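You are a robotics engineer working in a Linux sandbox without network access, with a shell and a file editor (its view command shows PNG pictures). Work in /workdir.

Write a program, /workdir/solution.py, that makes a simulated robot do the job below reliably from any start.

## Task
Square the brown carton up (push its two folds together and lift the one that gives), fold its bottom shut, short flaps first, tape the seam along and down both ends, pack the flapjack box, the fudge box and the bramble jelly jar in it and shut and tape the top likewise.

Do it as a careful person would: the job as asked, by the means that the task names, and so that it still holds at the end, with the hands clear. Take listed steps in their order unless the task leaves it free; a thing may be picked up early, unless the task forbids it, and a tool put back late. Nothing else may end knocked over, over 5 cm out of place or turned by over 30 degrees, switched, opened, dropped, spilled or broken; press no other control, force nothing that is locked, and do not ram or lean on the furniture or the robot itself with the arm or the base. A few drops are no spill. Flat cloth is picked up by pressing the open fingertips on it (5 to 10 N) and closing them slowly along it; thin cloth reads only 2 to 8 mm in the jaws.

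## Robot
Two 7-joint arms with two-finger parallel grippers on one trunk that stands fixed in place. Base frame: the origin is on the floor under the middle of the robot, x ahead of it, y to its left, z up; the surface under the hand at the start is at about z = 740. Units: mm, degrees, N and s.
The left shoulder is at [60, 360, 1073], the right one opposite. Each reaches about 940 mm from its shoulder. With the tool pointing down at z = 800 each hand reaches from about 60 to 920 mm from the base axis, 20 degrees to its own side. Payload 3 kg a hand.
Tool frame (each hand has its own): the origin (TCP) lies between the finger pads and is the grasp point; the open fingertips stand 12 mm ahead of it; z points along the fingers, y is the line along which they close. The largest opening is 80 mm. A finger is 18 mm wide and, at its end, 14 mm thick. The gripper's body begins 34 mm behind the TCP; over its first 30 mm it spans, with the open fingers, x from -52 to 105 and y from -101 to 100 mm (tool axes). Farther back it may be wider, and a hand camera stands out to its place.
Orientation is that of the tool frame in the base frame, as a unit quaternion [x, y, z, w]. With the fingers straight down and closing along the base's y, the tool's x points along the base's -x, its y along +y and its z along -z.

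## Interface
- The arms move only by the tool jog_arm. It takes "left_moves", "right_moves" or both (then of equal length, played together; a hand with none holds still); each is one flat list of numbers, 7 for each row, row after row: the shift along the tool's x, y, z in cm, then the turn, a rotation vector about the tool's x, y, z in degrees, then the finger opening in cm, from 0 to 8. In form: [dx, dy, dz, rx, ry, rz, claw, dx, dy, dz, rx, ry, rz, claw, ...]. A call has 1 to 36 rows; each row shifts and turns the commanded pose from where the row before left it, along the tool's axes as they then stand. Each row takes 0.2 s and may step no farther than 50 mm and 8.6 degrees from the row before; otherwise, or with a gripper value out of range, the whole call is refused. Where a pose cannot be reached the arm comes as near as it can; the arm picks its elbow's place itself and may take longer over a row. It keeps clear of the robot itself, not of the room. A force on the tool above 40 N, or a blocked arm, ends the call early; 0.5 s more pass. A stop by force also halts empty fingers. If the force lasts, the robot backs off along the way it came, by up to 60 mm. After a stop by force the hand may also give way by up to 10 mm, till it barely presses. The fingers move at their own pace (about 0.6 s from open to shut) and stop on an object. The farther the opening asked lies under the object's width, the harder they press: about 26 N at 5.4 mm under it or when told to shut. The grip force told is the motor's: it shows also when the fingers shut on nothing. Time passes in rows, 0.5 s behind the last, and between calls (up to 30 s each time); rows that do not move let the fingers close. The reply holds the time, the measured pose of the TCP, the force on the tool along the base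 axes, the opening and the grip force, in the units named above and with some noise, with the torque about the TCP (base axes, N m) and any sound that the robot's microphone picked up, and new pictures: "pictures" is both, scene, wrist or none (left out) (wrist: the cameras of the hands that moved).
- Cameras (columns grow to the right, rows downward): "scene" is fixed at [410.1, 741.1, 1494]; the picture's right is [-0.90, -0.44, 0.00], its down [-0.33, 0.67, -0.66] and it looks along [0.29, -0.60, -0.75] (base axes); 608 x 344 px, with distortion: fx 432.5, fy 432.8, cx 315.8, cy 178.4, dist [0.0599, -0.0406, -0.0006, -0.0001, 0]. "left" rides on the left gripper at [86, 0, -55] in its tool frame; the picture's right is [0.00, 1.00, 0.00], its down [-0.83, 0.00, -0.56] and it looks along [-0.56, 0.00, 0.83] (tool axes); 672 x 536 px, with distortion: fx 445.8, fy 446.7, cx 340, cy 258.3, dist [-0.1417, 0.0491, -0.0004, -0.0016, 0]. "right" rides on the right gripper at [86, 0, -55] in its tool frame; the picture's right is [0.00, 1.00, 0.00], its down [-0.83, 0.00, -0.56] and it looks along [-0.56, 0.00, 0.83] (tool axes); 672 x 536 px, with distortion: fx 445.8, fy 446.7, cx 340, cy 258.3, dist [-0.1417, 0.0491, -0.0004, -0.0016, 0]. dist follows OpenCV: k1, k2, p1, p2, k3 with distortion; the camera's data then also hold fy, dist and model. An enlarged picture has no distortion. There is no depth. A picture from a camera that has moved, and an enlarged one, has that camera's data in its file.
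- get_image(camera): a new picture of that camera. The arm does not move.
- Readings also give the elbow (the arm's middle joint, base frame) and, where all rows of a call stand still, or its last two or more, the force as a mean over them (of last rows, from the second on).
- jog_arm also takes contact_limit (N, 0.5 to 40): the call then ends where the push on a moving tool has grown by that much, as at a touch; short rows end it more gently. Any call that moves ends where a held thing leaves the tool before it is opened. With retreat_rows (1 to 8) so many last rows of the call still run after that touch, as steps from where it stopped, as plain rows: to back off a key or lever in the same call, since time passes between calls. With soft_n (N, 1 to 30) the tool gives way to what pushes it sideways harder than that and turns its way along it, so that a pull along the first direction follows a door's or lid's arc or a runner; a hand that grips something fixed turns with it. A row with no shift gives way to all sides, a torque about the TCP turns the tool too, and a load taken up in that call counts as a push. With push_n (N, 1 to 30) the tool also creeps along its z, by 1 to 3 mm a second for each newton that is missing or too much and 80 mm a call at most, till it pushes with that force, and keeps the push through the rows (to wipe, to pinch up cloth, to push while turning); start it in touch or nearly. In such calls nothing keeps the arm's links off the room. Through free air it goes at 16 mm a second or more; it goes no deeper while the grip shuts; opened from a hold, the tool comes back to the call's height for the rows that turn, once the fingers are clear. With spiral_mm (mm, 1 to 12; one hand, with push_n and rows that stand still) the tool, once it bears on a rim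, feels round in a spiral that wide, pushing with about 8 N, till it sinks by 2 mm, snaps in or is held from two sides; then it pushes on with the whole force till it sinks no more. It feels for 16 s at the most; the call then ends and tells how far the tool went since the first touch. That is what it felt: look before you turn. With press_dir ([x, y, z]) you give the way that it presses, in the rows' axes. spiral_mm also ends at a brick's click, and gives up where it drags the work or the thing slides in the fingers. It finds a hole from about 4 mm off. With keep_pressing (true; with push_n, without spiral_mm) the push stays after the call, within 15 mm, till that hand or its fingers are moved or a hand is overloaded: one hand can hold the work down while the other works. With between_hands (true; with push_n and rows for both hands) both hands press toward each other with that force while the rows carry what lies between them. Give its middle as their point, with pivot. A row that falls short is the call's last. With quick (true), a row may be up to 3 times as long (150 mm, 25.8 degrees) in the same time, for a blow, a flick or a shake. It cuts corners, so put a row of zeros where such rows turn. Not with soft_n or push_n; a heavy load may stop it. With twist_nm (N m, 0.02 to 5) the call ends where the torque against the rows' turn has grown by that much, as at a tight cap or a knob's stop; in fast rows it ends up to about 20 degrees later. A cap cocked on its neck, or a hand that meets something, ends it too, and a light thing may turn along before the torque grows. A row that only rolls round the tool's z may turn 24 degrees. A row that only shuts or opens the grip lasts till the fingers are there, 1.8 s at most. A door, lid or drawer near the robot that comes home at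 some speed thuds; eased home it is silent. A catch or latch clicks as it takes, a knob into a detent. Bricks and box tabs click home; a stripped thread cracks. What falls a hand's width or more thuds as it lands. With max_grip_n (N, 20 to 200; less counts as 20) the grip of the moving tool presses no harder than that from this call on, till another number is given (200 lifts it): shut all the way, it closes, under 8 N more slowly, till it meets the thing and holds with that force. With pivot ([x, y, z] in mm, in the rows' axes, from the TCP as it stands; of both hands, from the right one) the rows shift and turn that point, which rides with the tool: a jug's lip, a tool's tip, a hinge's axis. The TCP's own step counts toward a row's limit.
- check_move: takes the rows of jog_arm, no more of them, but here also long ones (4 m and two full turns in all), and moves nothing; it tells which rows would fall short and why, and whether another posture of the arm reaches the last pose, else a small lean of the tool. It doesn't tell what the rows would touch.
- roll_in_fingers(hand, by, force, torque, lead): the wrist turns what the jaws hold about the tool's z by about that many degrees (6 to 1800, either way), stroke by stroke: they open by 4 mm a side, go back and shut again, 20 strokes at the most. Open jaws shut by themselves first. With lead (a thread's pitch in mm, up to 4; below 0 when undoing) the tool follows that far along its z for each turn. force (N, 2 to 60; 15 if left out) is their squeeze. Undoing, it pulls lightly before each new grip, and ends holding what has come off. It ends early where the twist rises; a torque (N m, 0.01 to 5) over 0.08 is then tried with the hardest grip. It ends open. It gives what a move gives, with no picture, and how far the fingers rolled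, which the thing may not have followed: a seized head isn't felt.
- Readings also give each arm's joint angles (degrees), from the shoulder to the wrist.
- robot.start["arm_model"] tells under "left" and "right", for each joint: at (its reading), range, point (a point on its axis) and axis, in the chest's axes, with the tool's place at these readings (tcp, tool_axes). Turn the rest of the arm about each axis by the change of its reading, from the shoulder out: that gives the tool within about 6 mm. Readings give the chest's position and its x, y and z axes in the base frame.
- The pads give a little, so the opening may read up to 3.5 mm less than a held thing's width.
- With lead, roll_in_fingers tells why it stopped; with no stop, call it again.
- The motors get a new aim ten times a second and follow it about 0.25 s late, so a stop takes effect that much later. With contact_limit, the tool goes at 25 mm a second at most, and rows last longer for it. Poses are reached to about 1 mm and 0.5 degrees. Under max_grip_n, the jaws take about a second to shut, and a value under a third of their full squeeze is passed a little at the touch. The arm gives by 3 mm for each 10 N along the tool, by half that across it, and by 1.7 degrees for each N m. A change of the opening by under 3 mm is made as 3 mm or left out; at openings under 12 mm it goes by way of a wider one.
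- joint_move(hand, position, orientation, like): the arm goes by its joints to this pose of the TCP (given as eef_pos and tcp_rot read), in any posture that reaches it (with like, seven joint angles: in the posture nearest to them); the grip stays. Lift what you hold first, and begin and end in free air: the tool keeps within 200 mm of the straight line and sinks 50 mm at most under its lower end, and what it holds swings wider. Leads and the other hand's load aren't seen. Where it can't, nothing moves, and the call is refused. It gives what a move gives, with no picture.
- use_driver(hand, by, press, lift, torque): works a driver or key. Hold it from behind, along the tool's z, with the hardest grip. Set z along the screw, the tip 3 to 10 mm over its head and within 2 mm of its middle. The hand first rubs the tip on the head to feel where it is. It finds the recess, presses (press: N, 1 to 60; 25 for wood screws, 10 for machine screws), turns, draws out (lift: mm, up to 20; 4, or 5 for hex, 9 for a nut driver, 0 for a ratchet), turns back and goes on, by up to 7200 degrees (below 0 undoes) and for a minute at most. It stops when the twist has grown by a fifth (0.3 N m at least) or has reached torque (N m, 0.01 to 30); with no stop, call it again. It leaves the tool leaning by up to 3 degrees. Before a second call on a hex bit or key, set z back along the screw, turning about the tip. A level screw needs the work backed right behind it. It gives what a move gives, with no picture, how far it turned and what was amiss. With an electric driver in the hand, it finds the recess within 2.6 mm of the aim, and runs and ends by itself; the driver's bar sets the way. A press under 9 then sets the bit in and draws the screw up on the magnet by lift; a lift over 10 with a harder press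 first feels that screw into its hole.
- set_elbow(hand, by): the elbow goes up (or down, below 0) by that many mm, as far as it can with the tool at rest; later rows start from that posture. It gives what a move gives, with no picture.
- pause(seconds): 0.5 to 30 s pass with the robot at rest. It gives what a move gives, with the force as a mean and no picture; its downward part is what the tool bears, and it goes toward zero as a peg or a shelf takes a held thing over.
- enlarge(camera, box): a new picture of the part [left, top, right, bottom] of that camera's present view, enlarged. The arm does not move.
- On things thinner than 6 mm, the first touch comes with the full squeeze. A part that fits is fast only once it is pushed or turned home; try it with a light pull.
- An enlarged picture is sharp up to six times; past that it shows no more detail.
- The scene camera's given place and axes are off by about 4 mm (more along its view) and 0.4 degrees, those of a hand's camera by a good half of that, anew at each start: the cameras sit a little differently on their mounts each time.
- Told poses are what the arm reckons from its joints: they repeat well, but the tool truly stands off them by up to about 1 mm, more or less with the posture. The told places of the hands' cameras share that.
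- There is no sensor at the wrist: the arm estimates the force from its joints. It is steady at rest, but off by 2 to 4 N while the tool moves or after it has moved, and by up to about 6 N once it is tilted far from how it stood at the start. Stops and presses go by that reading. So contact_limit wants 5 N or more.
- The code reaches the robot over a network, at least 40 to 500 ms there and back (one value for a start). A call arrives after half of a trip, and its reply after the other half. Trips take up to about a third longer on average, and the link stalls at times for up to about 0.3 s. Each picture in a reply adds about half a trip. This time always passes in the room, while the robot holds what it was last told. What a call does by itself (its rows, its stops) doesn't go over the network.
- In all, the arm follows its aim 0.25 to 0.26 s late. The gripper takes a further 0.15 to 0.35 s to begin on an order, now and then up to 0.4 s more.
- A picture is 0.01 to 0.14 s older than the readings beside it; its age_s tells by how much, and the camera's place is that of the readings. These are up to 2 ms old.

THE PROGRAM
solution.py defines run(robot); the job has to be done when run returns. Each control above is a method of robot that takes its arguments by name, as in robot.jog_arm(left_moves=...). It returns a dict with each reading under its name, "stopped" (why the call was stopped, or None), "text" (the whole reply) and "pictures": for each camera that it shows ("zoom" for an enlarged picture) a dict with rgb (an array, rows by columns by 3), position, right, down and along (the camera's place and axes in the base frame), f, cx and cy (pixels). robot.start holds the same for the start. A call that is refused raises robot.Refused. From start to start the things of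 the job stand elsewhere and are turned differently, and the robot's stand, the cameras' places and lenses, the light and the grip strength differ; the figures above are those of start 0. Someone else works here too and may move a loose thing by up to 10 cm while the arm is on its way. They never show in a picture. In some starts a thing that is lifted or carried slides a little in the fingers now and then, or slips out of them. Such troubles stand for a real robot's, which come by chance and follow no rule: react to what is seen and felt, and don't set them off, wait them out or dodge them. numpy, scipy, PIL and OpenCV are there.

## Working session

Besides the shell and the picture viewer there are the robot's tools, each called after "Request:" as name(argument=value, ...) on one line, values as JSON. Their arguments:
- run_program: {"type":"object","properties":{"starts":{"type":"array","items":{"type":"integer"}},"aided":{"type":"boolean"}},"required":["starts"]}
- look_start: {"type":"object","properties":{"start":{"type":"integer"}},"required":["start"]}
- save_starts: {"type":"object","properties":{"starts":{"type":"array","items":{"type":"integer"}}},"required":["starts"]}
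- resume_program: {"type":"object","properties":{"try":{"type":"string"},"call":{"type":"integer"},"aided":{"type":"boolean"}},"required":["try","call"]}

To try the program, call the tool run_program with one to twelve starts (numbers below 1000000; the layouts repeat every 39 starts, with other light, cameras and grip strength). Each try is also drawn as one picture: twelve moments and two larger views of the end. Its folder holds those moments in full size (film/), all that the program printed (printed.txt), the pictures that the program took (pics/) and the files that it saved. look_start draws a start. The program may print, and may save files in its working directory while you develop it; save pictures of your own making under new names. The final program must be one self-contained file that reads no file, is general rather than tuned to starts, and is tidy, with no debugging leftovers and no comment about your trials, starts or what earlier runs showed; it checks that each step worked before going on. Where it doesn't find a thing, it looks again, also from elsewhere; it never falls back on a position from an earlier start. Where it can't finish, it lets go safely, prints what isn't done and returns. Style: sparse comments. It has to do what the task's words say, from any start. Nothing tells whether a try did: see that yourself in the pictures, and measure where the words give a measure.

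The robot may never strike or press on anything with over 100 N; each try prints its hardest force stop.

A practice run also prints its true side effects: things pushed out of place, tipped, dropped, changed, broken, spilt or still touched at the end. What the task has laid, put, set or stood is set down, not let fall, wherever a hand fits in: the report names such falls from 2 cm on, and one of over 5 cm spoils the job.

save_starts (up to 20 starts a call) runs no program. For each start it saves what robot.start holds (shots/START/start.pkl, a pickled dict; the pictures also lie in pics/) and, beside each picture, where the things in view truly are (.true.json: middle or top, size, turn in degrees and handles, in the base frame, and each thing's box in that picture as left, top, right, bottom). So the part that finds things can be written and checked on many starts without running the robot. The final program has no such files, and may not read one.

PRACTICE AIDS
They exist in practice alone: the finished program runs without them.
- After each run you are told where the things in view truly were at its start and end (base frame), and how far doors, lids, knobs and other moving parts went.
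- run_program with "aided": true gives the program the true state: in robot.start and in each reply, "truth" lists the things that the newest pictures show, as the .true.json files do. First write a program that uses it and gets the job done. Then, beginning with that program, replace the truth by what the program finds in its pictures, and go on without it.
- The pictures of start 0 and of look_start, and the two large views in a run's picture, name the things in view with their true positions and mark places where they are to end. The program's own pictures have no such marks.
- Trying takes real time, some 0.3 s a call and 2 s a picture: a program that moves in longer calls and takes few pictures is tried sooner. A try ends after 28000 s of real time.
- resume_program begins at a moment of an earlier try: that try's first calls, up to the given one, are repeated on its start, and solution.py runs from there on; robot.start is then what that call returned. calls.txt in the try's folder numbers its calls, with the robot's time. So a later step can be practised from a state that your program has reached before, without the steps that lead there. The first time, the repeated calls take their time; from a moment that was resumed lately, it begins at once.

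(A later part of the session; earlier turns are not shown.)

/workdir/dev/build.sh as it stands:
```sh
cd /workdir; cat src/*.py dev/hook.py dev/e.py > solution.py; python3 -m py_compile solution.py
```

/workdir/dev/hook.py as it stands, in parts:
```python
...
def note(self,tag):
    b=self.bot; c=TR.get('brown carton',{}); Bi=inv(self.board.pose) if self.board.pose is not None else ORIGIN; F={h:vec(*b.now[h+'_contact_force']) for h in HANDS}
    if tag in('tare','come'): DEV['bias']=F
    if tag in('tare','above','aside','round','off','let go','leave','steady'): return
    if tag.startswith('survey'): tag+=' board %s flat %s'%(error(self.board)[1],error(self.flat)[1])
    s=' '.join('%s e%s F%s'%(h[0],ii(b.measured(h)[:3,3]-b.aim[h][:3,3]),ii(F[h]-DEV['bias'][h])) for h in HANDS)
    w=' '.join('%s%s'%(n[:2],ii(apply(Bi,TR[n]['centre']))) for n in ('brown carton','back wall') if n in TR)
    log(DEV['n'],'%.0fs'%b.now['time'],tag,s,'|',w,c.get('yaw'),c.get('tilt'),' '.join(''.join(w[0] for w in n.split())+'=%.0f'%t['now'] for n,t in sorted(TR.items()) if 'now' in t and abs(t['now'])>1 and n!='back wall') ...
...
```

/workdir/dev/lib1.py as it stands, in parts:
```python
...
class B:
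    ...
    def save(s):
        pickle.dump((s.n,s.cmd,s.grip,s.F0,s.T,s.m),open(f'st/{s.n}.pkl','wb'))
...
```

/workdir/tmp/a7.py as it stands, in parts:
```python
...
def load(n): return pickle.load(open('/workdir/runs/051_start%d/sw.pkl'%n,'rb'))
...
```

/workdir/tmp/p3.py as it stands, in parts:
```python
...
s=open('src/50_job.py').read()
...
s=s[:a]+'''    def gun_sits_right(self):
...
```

```bash
cd /workdir; ls runs/061_start211 runs/061_start211/film; cat dev/hook.py | head -120; cat dev/e.py | head -30
```

```text
runs/061_start211:
calls.txt
film
film.png
pics
printed.txt
solution.py

runs/061_start211/film:
00_0s.png
01_50s.png
02_64s.png
03_84s.png
04_113s.png
05_135s.png
06_152s.png
07_183s.png
08_221s.png
09_267s.png
10_299s.png
11_335s.png

# ---------------------------------------------------------------- dev hooks
import os, pickle, time, re
np.set_printoptions(precision=1, suppress=True, linewidth=200)
LOG=open('log.txt','w'); os.makedirs('ev',exist_ok=True); os.makedirs('st',exist_ok=True)
def log(*a): print(*a,file=LOG,flush=True)
def ii(v): return '('+','.join('%d'%round(float(a)) for a in v)+')'
DRY='tmp/dry' in os.getcwd()
TR={}; DEV={'n':0,'job':None,'t0':time.time(),'last':time.time(),'limit':4800,'bias':{h:np.zeros(3) for h in HANDS},'cpu':0,'ev':0,'fresh':set()}
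def take(r):
    t=r.get('truth')
    if t:
        things=t['things'] if isinstance(t,dict) else t
        for a in things: TR[a['name'].replace('brown carton ','')]=a
        DEV['fresh']={a['name'] for a in things}
def in_hand(b,name):
    j=DEV['job']
    if DRY or not j or not j.held or not TR: DEV['ih']=None; return
    h,th,_=j.held; t=[v for k,v in TR.items() if k.endswith(th.name)]
    if not t or not any(n.endswith(th.name) for n in DEV['fresh']): return
    P=np.array([apply(inv(b.measured(h)),p) for p in [t[0]['centre']]+list(t[0].get('handles',[]))[:1]])
    if DEV.get('ih') is None or DEV['ih'].shape!=P.shape: DEV['ih']=P
    elif np.abs(P-DEV['ih']).max()>4: log('  ! %d SLID'%DEV['n'],th.name,[ii(p) for p in P-DEV['ih']]); DEV['ih']=P
_call=Bot.call
def call(self,name,**kw):
    DEV['n']+=1; DEV['cpu']+=time.time()-DEV['last']; DEV['last']=None
    q0={h:self.joints(h) for h in HANDS}; T0=dict(self.aim)
    try: r=_call(self,name,**kw)
    finally: DEV['last']=time.time()
    take(r); in_hand(self,name)
    if DEV['n']>1300 or time.time()-DEV['t0']>DEV['limit']: log('WATCHDOG calls/time'); os._exit(1)
    if name=='jog_arm' and not DRY:
        for h in HANDS:
            if h+'_moves' in kw:
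                q,T=q0[h],T0[h]
                for m in np.reshape(kw[h+'_moves'],(-1,7)): T=T@pose(m[:3]*10,cv2.Rodrigues(np.radians(m[3:6]))[0]); q=self.arm[h].solve(q,T,2)[0][0]
                if np.abs(self.joints(h)-q).max()>12: log('  ! %d swerve'%DEV['n'],h,ii(q0[h]),ii(q),ii(self.joints(h)),'other',ii(self.joints(OTHER[h])))
    if name=='joint_move' and np.abs(self.joints(kw['hand'])-kw['like']).max()>12: log('  ! %d other posture'%DEV['n'],kw['hand'],ii(kw['like']),ii(self.joints(kw['hand'])))
    std=('time','eef_pos','tcp_rot','contact_force','wrist_torque','gripper_width','grasp_force','joint angles','elbow','chest','text','pictures','truth','stopped','arm_model','joints allow','so far','mean force','taken')
    extra={k:v for k,v in r.items() if not any(t in k for t in std)}
    if r.get('stopped') or extra: log('  !',DEV['n'],name,(r.get('stopped') or '')[:110],str(extra)[:300])
    return r
Bot.call=call
class Loader(pickle.Unpickler):
    def persistent_load(self,name): return globals()[name] if isinstance(name,str) else load_view(*name)
class Dumper(pickle.Pickler):
    def persistent_id(self,o):
        if isinstance(o,View): return (o.file,o.name)
        return o.__name__ if isinstance(o,type) and globals().get(o.__name__) is o and o.__module__==Job.__module__ else None
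def dump(o,name):
    if not DRY:
        with open(name,'wb') as f: Dumper(f).dump(o)
def load_view(file,name):
    p,hidden=Loader(open(file,'rb')).load(); p['rgb']=cv2.imdecode(p.pop('png'),1)
    v=View.__new__(View); _view_init(v,p,DEV['cameras'][name],hidden); v.file,v.name=file,name; return v
_view_init=View.__init__
def view_init(self,picture,camera,hidden):
    _view_init(self,picture,camera,hidden)
    self.name=[k for k,c in DEV['cameras'].items() if c is camera][0]; self.file=os.path.abspath('ev/v%03d_%s.pkl'%(DEV['n'],self.name))
    p=dict(picture); p['png']=cv2.imencode('.png',p.pop('rgb'))[1]; dump((p,hidden),self.file)
View.__init__=view_init
def tplanar(name,z=752,dyaw=0):
    t=[v for k,v in TR.items() if k.endswith(name)][0]; return planar(*t['centre'][:2],t['yaw']+dyaw,z)
def t_pose(j,th):
    if th is j.board: return tplanar('packing board',dyaw=90),()
    if th is j.flat: return tplanar('brown carton',dyaw=90)@shift(0,-115,0),()
    if th is j.gun: return tplanar("tape gun"),(0,)
    if th is j.carton:
        f,bk=vec(*TR['brown carton']['centre']),vec(*TR['back wall']['centre']); exp=th.pose
        if th.lying: d=vec(*TR['front top flap']['centre'])-TR['front bottom flap']['centre'] if abs(TR.get('front bottom flap',{}).get('now',0))<20 else (f-bk)@turn(Z,90)[:3,:3]; a=np.degrees(np.arctan2(d[1],d[0]))
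        else: a=TR['brown carton']['yaw']
        return planar(*(f+bk)[:2]/2,yaw_of(exp)+wrap(a-yaw_of(exp),180),752),th.form
    t=TR[th.name]; B=j.board.pose; T=planar(*t['centre'][:2],t['yaw'],752); dz=t['centre'][2]-752-th.height; tilt=t.get('tilt',0)
    if tilt>45: return planar(*t['centre'][:2],yaw_of(B)+100,752),(0,90,dz)
    if isinstance(th,Jar): return shift(T[:3,3]),(0,0,0)
    a=Rotation.from_matrix((inv(T)@turn(B[:3,0],-tilt)@T)[:3,:3]).as_euler('XYZ',degrees=True)
    return T,(a[0],a[1],dz)
def error(th):
    try: T,form=t_pose(DEV['job'],th); D=inv(T)@th.pose
    except Exception: return None,''
    return (T,form),'err(%.1f,%.1f,%.1f)'%(D[0,3],D[1,3],0 if isinstance(th,Jar) and not th.lying else wrap(yaw_of(D),180))
def spy(name):
    inner=getattr(Eyes,name)
    def outer(self,thing,*a):
        before=copy.copy(thing); DEV['ev']+=1; k=DEV['ev']; DEV['notes']=[]
        r=inner(self,thing,*a); notes=DEV.pop('notes'); truth,e=error(thing) if name in('find','unmoved') and thing.pose is not None else (None,'')
        dump(dict(kind=name,thing=before,args=a,result=r,after=thing,truth=truth,TR=TR,board=self.board,cameras={k:(c.cast,c.slip) for k,c in self.cameras.items()}),'ev/e%03d_%03d.pkl'%(DEV['n'],k))
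        moved='moved %d'%apart(before.pose,thing.pose,1) if before.pose is not None and apart(before.pose,thing.pose,1)>6 else ''
        log('    %s%d e%d'%('' if (not np.any(r) if name=='stayed' else np.all(r)) else 'NO ',DEV['n'],k),*notes,e,moved,ii(thing.form) if name=='find' and len(thing.form) else ii(r) if name=='stayed' else '')
        return r
    setattr(Eyes,name,outer)
def note(self,tag):
    b=self.bot; c=TR.get('brown carton',{}); Bi=inv(self.board.pose) if self.board.pose is not None else ORIGIN; F={h:vec(*b.now[h+'_contact_force']) for h in HANDS}
    if tag in('tare','come'): DEV['bias']=F
    if tag in('tare','above','aside','round','off','let go','leave','steady'): return
    if tag.startswith('survey'): tag+=' board %s flat %s'%(error(self.board)[1],error(self.flat)[1])
    s=' '.join('%s e%s F%s'%(h[0],ii(b.measured(h)[:3,3]-b.aim[h][:3,3]),ii(F[h]-DEV['bias'][h])) for h in HANDS)
    w=' '.join('%s%s'%(n[:2],ii(apply(Bi,TR[n]['centre']))) for n in ('brown carton','back wall') if n in TR)
    log(DEV['n'],'%.0fs'%b.now['time'],tag,s,'|',w,c.get('yaw'),c.get('tilt'),' '.join(''.join(w[0] for w in n.split())+'=%.0f'%t['now'] for n,t in sorted(TR.items()) if 'now' in t and abs(t['now'])>1 and n!='back wall'))
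Job.note=note
Bot.note=lambda self,*a: DEV['notes'].extend(a) if 'notes' in DEV else log('   ',*a)
_persist=Job.persist
def persist(self,step):
    b=self.bot; name=getattr(step,'__name__','pack'); DEV['step']=DEV.get('step',-1)+1
    if DEV['step']<DEV.get('skip',0): return
    log('== %d %s call %d real %.0f cpu %.0f'%(DEV['step'],name,DEV['n'],time.time()-DEV['t0'],DEV['cpu']))
    dump((DEV['n'],DEV['step'],b.aim,b.opening,TR,{k:v for k,v in self.__dict__.items() if k not in('bot','eyes')},{k:(c.cast,c.slip) for k,c in self.eyes.cameras.items()}),'st/%d.pkl'%DEV['step'])
    return _persist(self,step)
Job.persist=persist
def start(robot,res=None):
    j=Job(robot); DEV['job']=j; DEV['cameras']=j.eyes.cameras
    for name in('find','unmoved','stayed','taped','shows'): spy(name)
    if res:
        DEV['n'],DEV['skip'],j.bot.aim,j.bot.opening,T,d,cams=Loader(open('/workdir/runs/%s/st/%d.pkl'%res,'rb')).load(); TR.update(T); j.__dict__.update(d); j.eyes.board=j.board
        for k,(cast,slip) in cams.items(): j.eyes.cameras[k].cast,j.eyes.cameras[k].slip=cast,slip
    take(robot.start)
    return j
def watchdog():
    while True:
        time.sleep(5); last=DEV['last']
def experiment(robot):
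    start(robot).do()
```

```bash
cd /workdir; cp solution.py tmp/solution_061.py; sh dev/build.sh; cat dev/e.py; tail -5 dev/hook.py
```

```text
def experiment(robot):
    start(robot).do()
    import threading; threading.Thread(target=watchdog,daemon=True).start()
    try: experiment(robot)
    except Exception:
        import traceback; log(*[l for l in traceback.format_exc().splitlines() if 'File' in l or l[:1] not in ' '][-6:])
    log('end call',DEV['n'],'real %.0f s cpu %.0f'%(time.time()-DEV['t0'],DEV['cpu']))
```

Request:
run_program(starts=[211], aided=true)

```text
start 211: the program ran to its end; ended at 752 s after 363 calls; force stops 0; side effects: none; picture: runs/062_start211/film.png
truly, at the start (base frame, mm): brown carton middle [730.0, 102.0, 754.0], turned -90.0 degrees; flapjack box middle [738.0, 379.0, 772.0], turned -61.0 degrees; brown carton inside top [685.0, 102.0, 835.0], turned -90.0 degrees; fudge box middle [615.0, 344.0, 770.0], turned -106.0 degrees; bramble jelly jar middle [797.0, 263.0, 783.0], turned -31.0 degrees; brown carton back bottom flap middle [640.0, -58.0, 763.0], turned to 0.0 degrees (shut 90.0, open 0.0); brown carton back wall middle [731.0, -58.0, 763.0], turned to 178.0 degrees (shut 90.0, open 0.0); packing board middle [731.0, 2.0, 746.0], turned -90.0 degrees; brown carton front bottom flap middle [639.0, 102.0, 754.0], turned to 0.0 degrees (shut 90.0, open 0.0); brown carton back top flap middle [822.0, -57.0, 763.0], turned to 0.0 degrees (shut 90.0, open 0.0); brown carton left bottom flap middle [642.0, 137.0, 760.0], turned to 0.0 degrees (shut 90.0, open 0.0); brown carton left wall middle [730.0, 137.0, 760.0], turned to 2.0 degrees (shut 90.0, open 0.0); brown carton front top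 flap middle [821.0, 103.0, 754.0], turned to 0.0 degrees (shut 90.0, open 0.0); brown carton left top flap middle [817.0, 138.0, 760.0], turned to 0.0 degrees (shut 90.0, open 0.0); blue tape gun middle [736.0, -301.0, 781.0], turned 5.0 degrees
truly, at the end (base frame, mm): brown carton middle [649.0, 86.0, 804.0], turned -19.0 degrees; brown carton back top flap middle [616.0, -32.0, 855.0], turned to 89.9 degrees (shut 90.0, open 0.0); brown carton back wall middle [603.0, -71.0, 804.0], turned to 92.4 degrees (shut 90.0, open 0.0); brown carton left top flap middle [554.0, 34.0, 851.0], turned to 89.7 degrees (shut 90.0, open 0.0); brown carton left wall middle [515.0, 45.0, 804.0], turned to 87.6 degrees (shut 90.0, open 0.0); brown carton front top flap middle [636.0, 48.0, 855.0], turned to 89.6 degrees (shut 90.0, open 0.0); blue tape gun middle [738.0, -298.0, 781.0], turned 6.0 degrees; brown carton back bottom flap middle [616.0, -32.0, 754.0], turned to 90.0 degrees (shut 90.0, open 0.0)
truly, parts that move: brown carton back bottom flap turns from 90 (shut) to 0 (open) degrees: 0 at the start, -105.6 to 90.3 on the way, 90 at the end; brown carton back wall turns from 90 (shut) to 0 (open) degrees: 178 at the start, 47 to 178 on the way, 92.4 at the end; brown carton front bottom flap turns from 90 (shut) to 0 (open) degrees: 0 at the start, -106.5 to 90.2 on the way, 90 at the end; brown carton back top flap turns from 90 (shut) to 0 (open) degrees: 0 at the start, -103.5 to 90 on the way, 89.9 at the end; brown carton left bottom flap turns from 90 (shut) to 0 (open) degrees: 0 at the start, 0 to 108.3 on the way, 89.7 at the end; brown carton left wall turns from 90 (shut) to 0 (open) degrees: 2 at the start, 2 to 133 on the way, 87.6 at the end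; brown carton front top flap turns from 90 (shut) to 0 (open) degrees: 0 at the start, -102.6 to 89.7 on the way, 89.6 at the end; brown carton left top flap turns from 90 (shut) to 0 (open) degrees: 0 at the start, 0 to 109 on the way, 89.7 at the end
```

```bash
cd /workdir; cp tmp/solution_061.py tmp/solution_clean_061.py; grep -n "slant\|let go\|cut\|put back\|down\|taped\|ready\|!\|==" runs/062_start211/log.txt | sed -n 20,70p | cut -c1-220; sed -n 100,145p runs/061_start211/calls.txt | tr '\n' ';'; python3 - <<'E'
import json
for n in ('121_right','125_right','136_left','137_left'):
    d=json.load(open('/workdir/runs/061_start211/pics/%s.json'%n)); print(n,{k:d[k] for k in d if k in('position','along','age_s')})
E
```

```text
47:    ready 0 [1.0] [('r', '(1,-18,20,133,17,53,-44)')]
51:== 5 spread_long_flaps call 52 real 309 cpu 43
52:    ready 0 [0.99] [('l',), ('r',)]
54:    ready 0 [1.0] [('l',)]
55:    ready 0 [1.0] [('r',)]
59:== 6 fold_short_flaps call 64 real 353 cpu 46
60:    ready 0 [0.33] [('r',), ('l',)]
63:    ready 0 [1.0] [('l',)]
64:    ready 0 [0.93] [('r',)]
68:== 7 fold_long_flaps call 76 real 410 cpu 50
69:    ready 0 [1.0] [('l', '(-10,25,43,99,-19,64,-68)'), ('r',)]
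73:    ready 0 [1.0] [('l',)]
75:    ready 0 [1.0] [('l',)]
76:    ready 0 [1.0] [('r',)]
80:== 8 tape call 93 real 501 cpu 54
81:95 237s slant 74 squeeze 28.0 l e(0,0,1) F(-2,-4,-5) r e(0,-1,1) F(0,1,-3) | br(-78,84,131) ba(-133,-70,131) 163.0 90 bbf=47 fbf=43 lbf=88 lw=88 rbf=89 rw=88
82:    ready 2 [0.53, -8.89, 1.0] [('r', '(-6,22,12,98,-7,70,-12)')]
84:    ready 0 [0.99] [('r', '(17,30,-17,88,8,76,-6)')]
86:  ! 107 SLID tape gun ['(-11,-10,109)', '(-11,-11,109)']
87:  ! 107 swerve right (14,44,-12,92,10,58,-7) (15,27,-15,83,6,83,-5) (15,36,-13,92,8,66,-6) other (-38,-32,51,133,40,63,-61)
88:  ! 107 jog_arm stopped in row 4 (right hand): the held thing left the tool; the commanded pose is now the measured one {}
90:113 265s slant 74 squeeze 28.6 l e(0,0,1) F(-2,-4,-6) r e(0,0,0) F(0,2,-4) | br(-78,84,131) ba(-133,-70,131) 163.0 90 bbf=47 fbf=43 lbf=88 lw=88 rbf=89 rw=88
91:    ready 0 [0.7] [('r',)]
93:    ready 0 [0.7] [('r',)]
96:    ready 0 [0.66] [('r', '(16,45,-9,66,119,69,83)'), ('l',)]
102:  ! 133 jog_arm  {'heard': 'rip'}
104:  ! 134 jog_arm  {'heard': 'rip'}
106:  ! 135 jog_arm  {'heard': 'rip'}
108:  ! 136 jog_arm  {'heard': 'rip, rip'}
110:  ! 139 jog_arm  {'heard': 'rip, rip, rip, rip'}
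112:  ! 141 jog_arm  {'heard': 'rip'}
114:  ! 142 jog_arm  {'heard': 'rip'}
115:142 326s down l e(2,-1,6) F(4,-1,-5) r e(-2,2,1) F(-5,2,-1) | br(-76,86,131) ba(-126,-70,131) 165.0 90 bbf=90 fbf=90 lbf=90 lw=88 rbf=90 rw=88
116:  ! 143 jog_arm  {'heard': 'snap'}
117:143 330s cut l e(1,-1,6) F(2,0,-5) r e(-1,1,0) F(-3,0,-1) | br(-76,86,131) ba(-125,-70,131) 165.0 90 bbf=90 fbf=90 lbf=90 lw=88 rbf=90 rw=88
118:    ready 0 [1.0] [('r', '(-134,-42,120,81,32,90,-20)')]
120:151 344s down l e(0,0,2) F(0,1,-13) r e(1,1,2) F(0,4,0) | br(-77,86,131) ba(-126,-70,131) 165.0 90 bbf=90 fbf=90 lbf=90 lw=88 rbf=90 rw=88
121:154 350s put back l e(0,0,2) F(0,-1,-15) r e(0,0,0) F(0,4,-1) | br(-77,86,131) ba(-126,-70,131) 165.0 90 bbf=90 fbf=90 lbf=90 lw=88 rbf=90 rw=88
122:    ready 0 [1.0] [('l',)]
123:    ready 0 [1.0] [('r',)]
126:158 354s taped l e(1,1,1) F(0,0,-14) r e(0,-1,0) F(2,3,-1) | br(-77,86,131) ba(-126,-70,131) 165.0 90 bbf=90 fbf=90 lbf=90 lw=88 rbf=90 rw=88
128:== 9 tip_over call 158 real 822 cpu 66
129:    ready 0 [0.68] [('l',), ('r', '(-69,-40,79,150,135,91,-13)')]
131:    ready 0 [0.65] [('l',), ('r',)]
135:    ready 0 [1.0] [('l',)]
136:    ready 0 [1.0] [('r', '(-115,22,140,135,-9,50,-25)')]
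141:== 10 tip_over call 175 real 885 cpu 70
142:    ready 0 [0.64] [('l', '(-37,32,43,111,71,76,-33)'), ('r', '(106,20,-95,146,129,76,-26)')]
144:    ready 0 [1.0] [('l',)]
145:    ready 0 [1.0] [('r',)]
147:    ready 0 [0.64] [('l',), ('r', '(30,-4,-10,147,138,54,-42)')]
100 242.1 s jog_arm;101 243.6 s jog_arm;102 243.7 s get_image;103 245.5 s jog_arm;104 247.1 s jog_arm;105 248.7 s pause;106 249.8 s jog_arm;107 252.4 s jog_arm;108 255.5 s joint_move;109 257.7 s joint_move;110 259.6 s jog_arm;111 259.6 s get_image;112 260.1 s get_image;113 261.1 s jog_arm;114 263.5 s jog_arm;115 265.4 s jog_arm;116 267.0 s jog_arm;117 268.5 s jog_arm;118 273.3 s jog_arm;119 276.0 s jog_arm;120 280.8 s jog_arm;121 281.9 s jog_arm;122 287.7 s jog_arm;123 293.0 s jog_arm;124 294.3 s jog_arm;125 295.7 s jog_arm;126 299.0 s jog_arm;127 300.1 s jog_arm;128 301.6 s jog_arm;129 303.2 s jog_arm;130 306.3 s joint_move;131 310.2 s joint_move;132 312.5 s jog_arm;133 314.0 s jog_arm;134 314.7 s jog_arm;135 315.9 s jog_arm;136 318.8 s jog_arm;137 320.2 s jog_arm;138 322.3 s jog_arm;139 323.8 s jog_arm;140 324.8 s jog_arm;141 329.8 s jog_arm;142 333.0 s joint_move;143 335.1 s jog_arm;121_right {'position': [607.9, -348.3, 1069.0], 'along': [0.3995, 0.1445, -0.9053], 'age_s': 0.03}
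125_right {'position': [630.8, -327.1, 910.5], 'along': [0.3626, 0.036, -0.9313], 'age_s': 0.032}
136_left {'position': [470.3, 54.4, 1059.9], 'along': [0.8199, -0.2602, -0.51], 'age_s': 0.048}
137_left {'position': [470.5, 54.8, 1059.7], 'along': [0.8203, -0.2606, -0.5092], 'age_s': 0.019}
```

```bash
cd /workdir; python3 - <<'E'
from PIL import Image
ims=[Image.open('runs/061_start211/pics/%s.png'%n).convert('RGB').resize((560,446)) for n in ('125_right','136_left','137_left')]+[Image.open('runs/061_start211/film/11_335s.png').convert('RGB').resize((560,317))]
o=Image.new('RGB',(1120,892))
for k,i in enumerate(ims): o.paste(i,(k%2*560,k//2*446))
o.save('tmp/v211.png')
E
sed -n 900,960p src/50_job.py
```

```text
    def do(self):
        closing = [self.fold_short_flaps, self.fold_long_flaps]
        stages = [('square the carton up', [self.survey, self.choose_station, self.make_room, self.square_up]),
                  ('fold the bottom shut', [self.tip_over, self.spread_long_flaps, *closing]), ('tape the bottom', [self.tape]),
                  ('turn the carton over', [self.tip_over, self.tip_over, self.make_room, self.spread_long_flaps]),
                  *[('pack the ' + good.name, [partial(self.pack, good)]) for good in self.goods],
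                  ('fold the top shut', closing), ('tape the top', [self.tape])]
        try:
            while stages:
                for step in stages[0][1]:
                    self.persist(step)
                del stages[0]
        except (Trouble, self.bot.robot.Refused) as trouble:
            print('Stopped: %s. Not done: %s.' % (trouble, ', '.join(name for name, _ in stages)))
        with contextlib.suppress(Trouble, self.bot.robot.Refused):
            if self.held:
                self.let_go()
            if self.board.pose is not None:
                self.rest(*HANDS)


def run(robot):
    Job(robot).do()
```

View /workdir/tmp/v211.png

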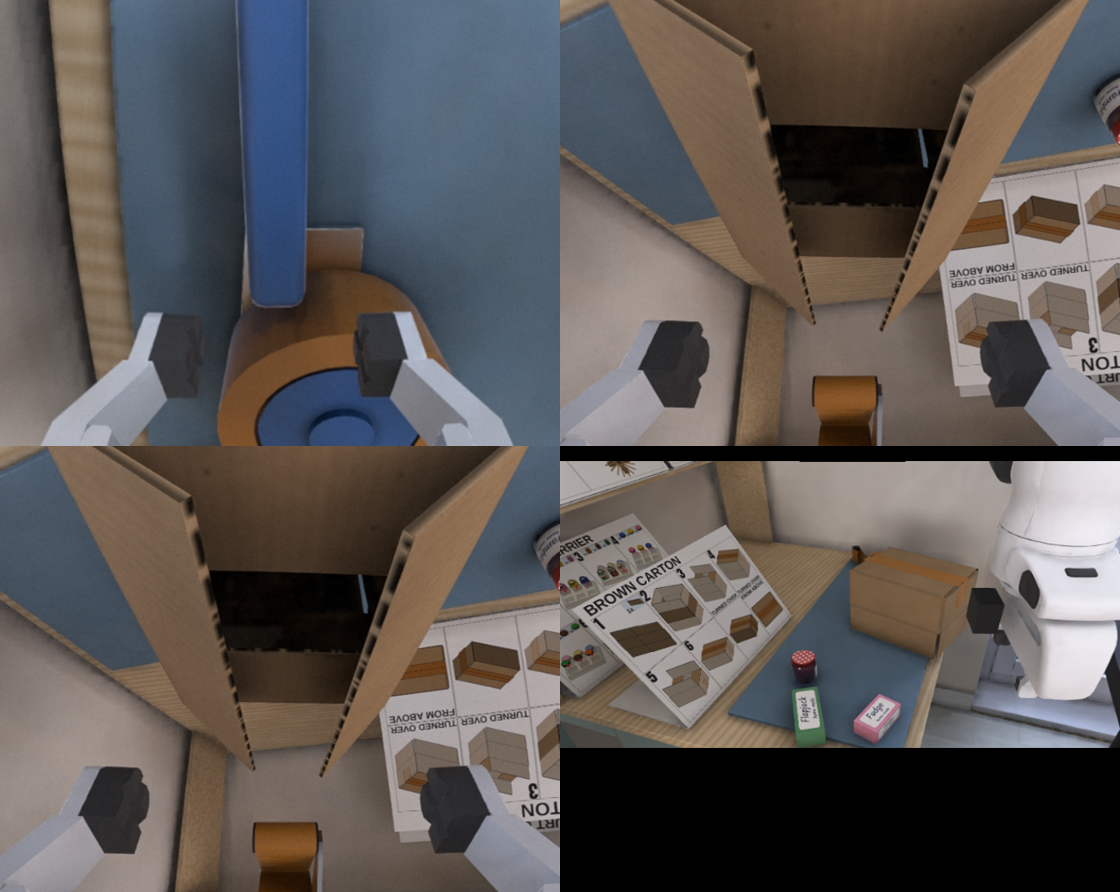

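```bash
cd /workdir; cp tmp/solution_061.py solution.py; cmp solution.py runs/061_start200/solution.py && echo "identical to tested build"; python3 -m py_compile solution.py; grep -c "truth\|pickle\|\.note(" solution.py; python3 - <<'E'
from PIL import Image, ImageDraw
import glob
N=range(200,211)
o=Image.new('RGB',(1824,1376))
for k,n in enumerate(N):
    i=Image.open(sorted(glob.glob('runs/061_start%d/film/*.png'%n))[-1]).convert('RGB').resize((608,344))
    ImageDraw.Draw(i).text((6,6),str(n),fill=(255,255,0)); o.paste(i,(k%3*608,k//3*344))
o.save('tmp/ends061.png')
o=Image.new('RGB',(6*336,4*268))
for k,n in enumerate(N):
    fs=[f for f in sorted(glob.glob('runs/061_start%d/pics/*.png'%n)) if 'scene' not in f][-2:]
    for j,f in enumerate(fs):
        i=Image.open(f).convert('RGB').resize((336,268)); ImageDraw.Draw(i).text((6,6),'%d %s'%(n,f.split('/')[-1]),fill=(255,255,0)); o.paste(i,((k%3*2+j)*336,k//3*268))
o.save('tmp/last061.png')
for n in N:
    print(n,' '.join(f.split('/')[-1][:5] for f in sorted(glob.glob('runs/061_start%d/pics/*.png'%n))[-24:]))
E
```

```text
identical to tested build
0
200 236_l 239_l 247_l 248_r 254_l 256_l 260_l 267_l 268_r 274_l 279_l 280_r 286_l 289_r 293_l 294_r 307_l 309_r 313_r 316_r 328_l 329_l 357_l 359_r
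201 226_l 230_l 237_l 238_r 244_l 247_l 250_l 257_l 258_r 265_l 269_l 270_r 277_l 280_r 283_l 284_r 296_l 298_r 303_r 307_r 315_l 316_l 346_l 348_r
202 261_r 268_l 270_l 273_l 280_r 288_l 292_l 300_l 301_r 307_l 311_l 312_r 320_l 322_r 325_l 326_r 339_l 343_r 347_r 352_r 363_l 364_l 393_l 395_r
203 277_l 284_l 285_r 292_l 294_l 297_l 304_l 305_r 312_l 316_l 317_r 323_l 326_r 331_l 332_r 344_l 346_r 351_r 355_r 366_l 368_l 371_l 399_l 401_r
204 229_l 233_l 240_l 241_r 248_l 250_l 253_l 260_l 261_r 268_l 272_l 273_r 281_l 283_r 286_l 287_r 299_l 301_r 306_r 309_r 317_l 318_l 348_l 351_r
205 248_l 253_l 260_l 261_r 267_l 270_l 273_l 280_l 281_r 287_l 292_l 293_r 299_l 302_r 305_l 306_r 318_l 320_r 324_r 327_r 339_l 340_l 371_l 373_r
206 231_l 234_l 242_l 243_r 249_l 251_l 255_l 262_l 263_r 270_l 274_l 275_r 282_l 284_r 288_l 289_r 302_l 304_r 308_r 312_r 323_l 324_l 355_l 357_r
207 248_l 251_l 258_l 259_r 265_l 268_l 271_l 278_l 279_r 285_l 290_l 291_r 298_l 301_r 304_l 305_r 318_l 320_r 324_r 327_r 336_l 337_l 365_l 367_r
208 250_l 253_l 268_l 272_l 279_l 285_l 289_l 292_l 299_l 305_l 309_l 310_r 316_l 318_r 324_l 325_r 337_l 339_r 343_r 346_r 355_l 356_l 384_l 386_r
209 298_l 299_r 309_l 315_l 320_r 323_r 328_r 331_r 338_r 345_r 350_l 351_r 357_l 361_r 366_l 367_r 379_l 381_r 385_r 388_r 397_l 398_l 426_l 428_r
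210 226_l 232_l 234_l 237_l 245_l 251_l 253_l 257_l 264_l 270_l 274_l 275_r 281_l 283_r 288_l 289_r 302_l 304_r 308_r 311_r 320_l 321_l 351_l 353_r
```

View /workdir/tmp/ends061.png

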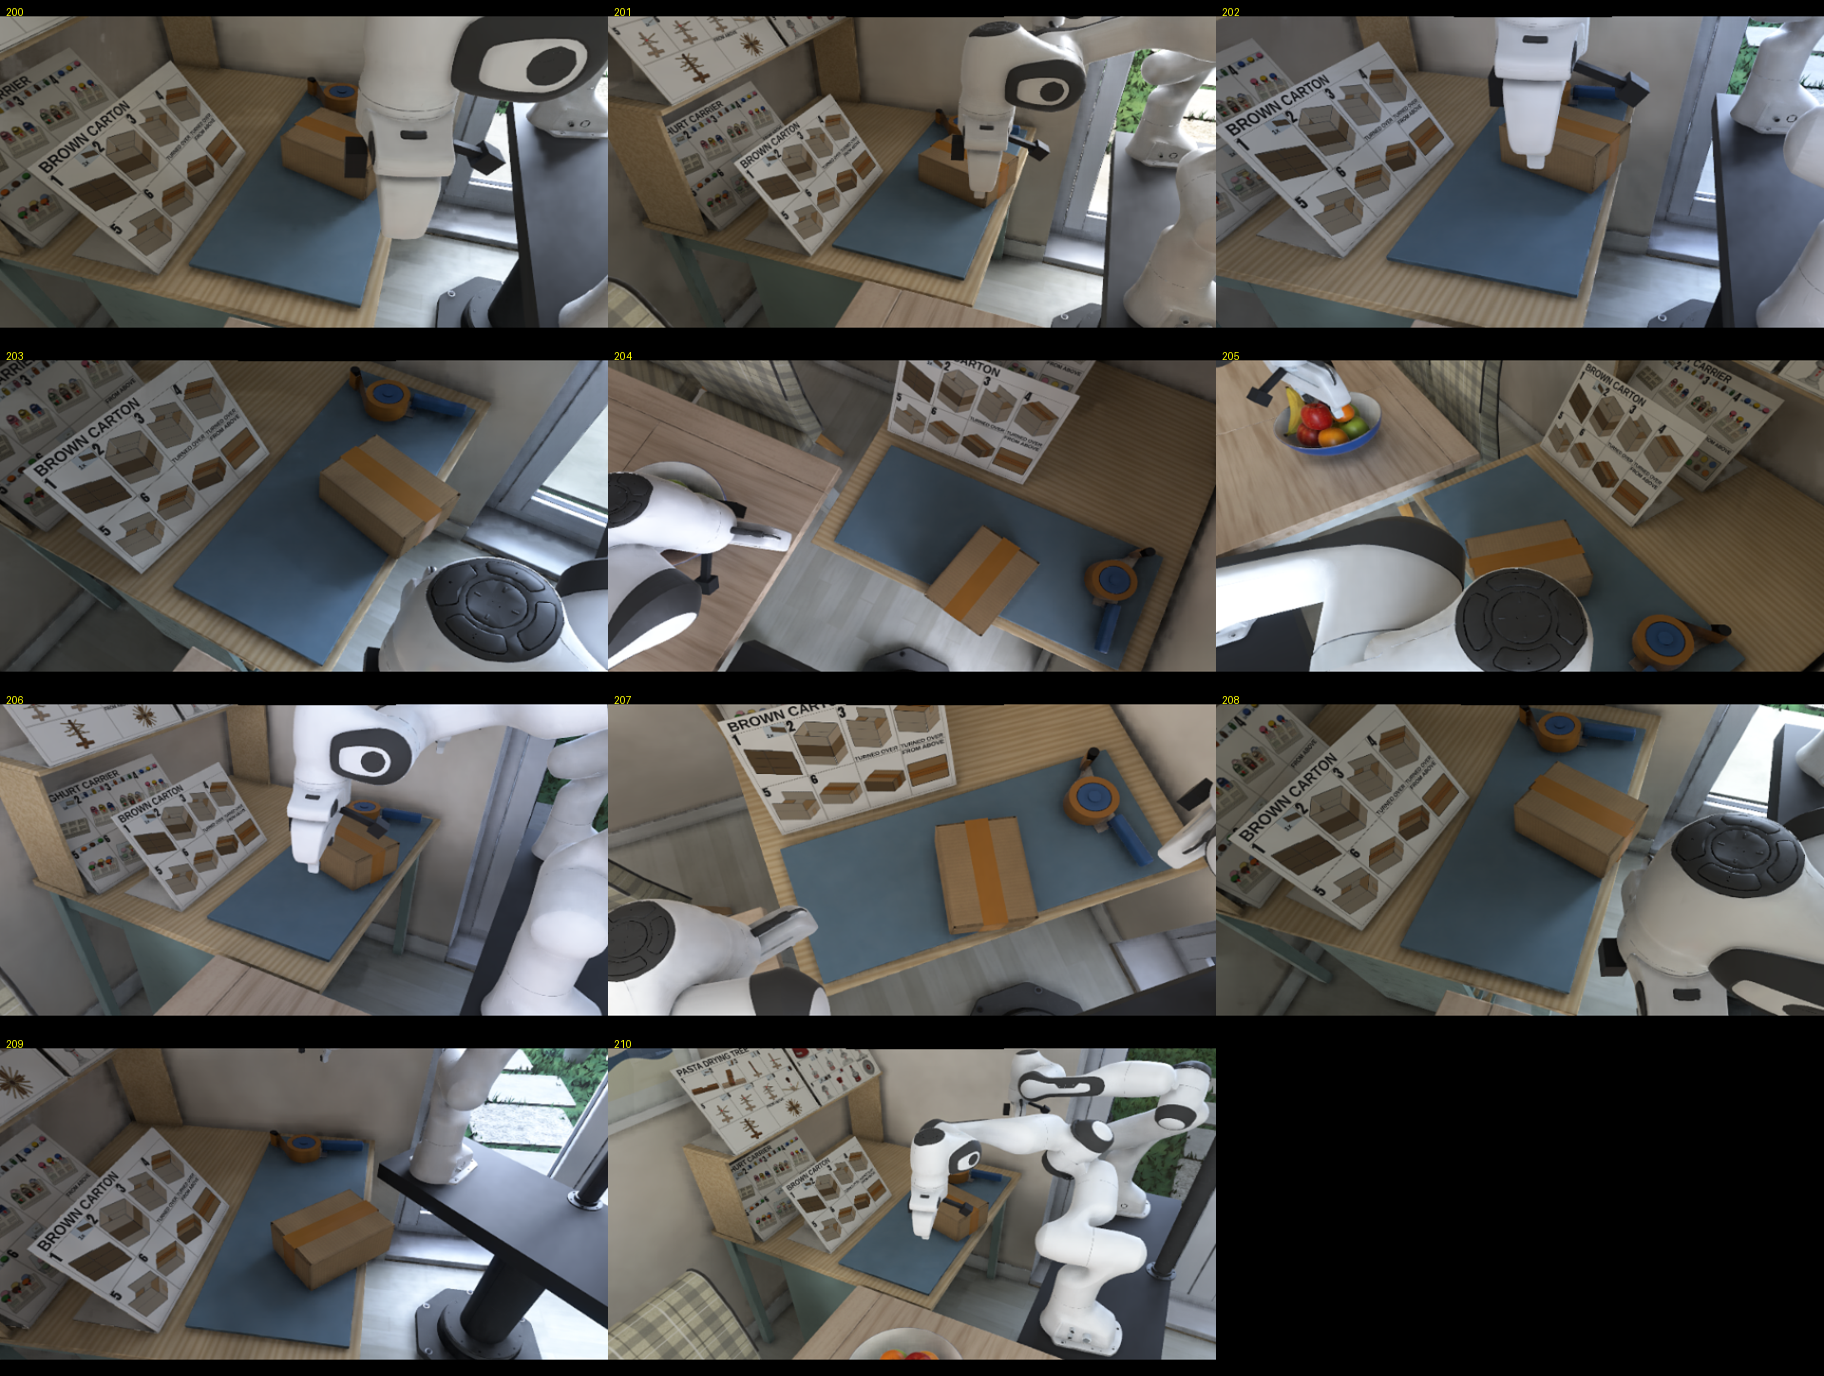

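View /workdir/tmp/last061.png

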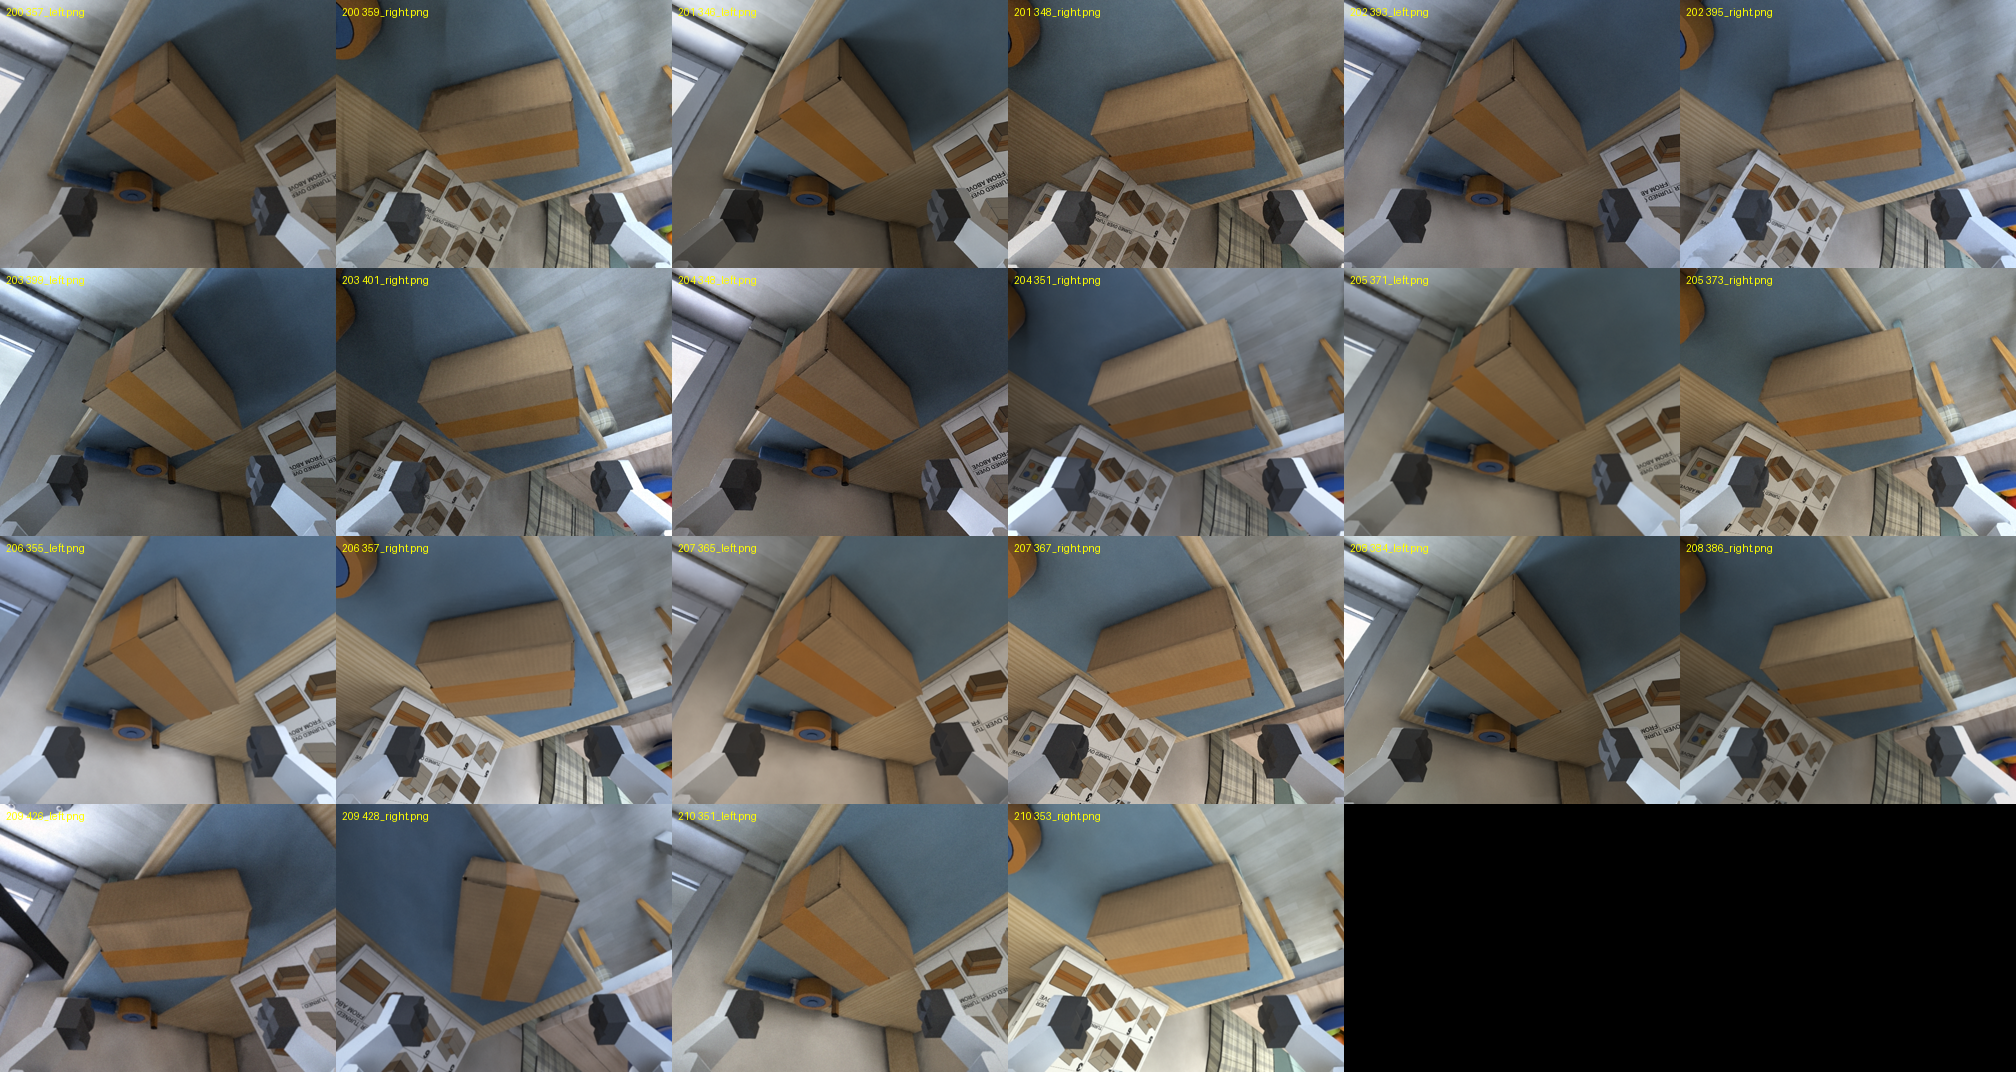

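```bash
cd /workdir; python3 - <<'E'
from PIL import Image, ImageDraw
import glob
N=range(200,211)
o=Image.new('RGB',(6*336,5*268))
def put(f,n,x,y):
    i=Image.open(f).convert('RGB').resize((336,268)); ImageDraw.Draw(i).text((6,6),'%d %s'%(n,f.split('/')[-1]),fill=(255,255,0)); o.paste(i,(x*336,y*268))
for k,n in enumerate(N):
    fs=[f for f in sorted(glob.glob('runs/061_start%d/pics/*.png'%n)) if 'scene' not in f]
    e=n==203
    for j,f in enumerate((fs[-15-e],fs[-14-e])): put(f,n,k%3*2+j,k//3)
for j,s in enumerate(('366','368','371')): put('runs/061_start203/pics/%s_left.png'%s,203,j,4)
o.save('tmp/in061.png')
import json
for n in list(N)+[211]:
    seq=[]
    for f in sorted(glob.glob('runs/061_start%d/pics/*_right.json'%n)):
        d=json.load(open(f))
        if d['position'][2]<930 and int(f.split('/')[-1][:3])>60: seq.append(f.split('/')[-1][:3])
    print(n,'low right-camera views',seq)
E
cmp solution.py runs/061_start211/solution.py && echo same
```

```text
200 low right-camera views ['125', '316']
201 low right-camera views ['114', '307']
202 low right-camera views ['114', '132', '352']
203 low right-camera views ['131', '355']
204 low right-camera views ['117', '309']
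205 low right-camera views ['131', '327']
206 low right-camera views ['118', '312']
207 low right-camera views ['131', '327']
208 low right-camera views ['117', '346']
209 low right-camera views ['182', '277', '323', '331', '388']
210 low right-camera views ['117', '311']
211 low right-camera views ['125']
same
```

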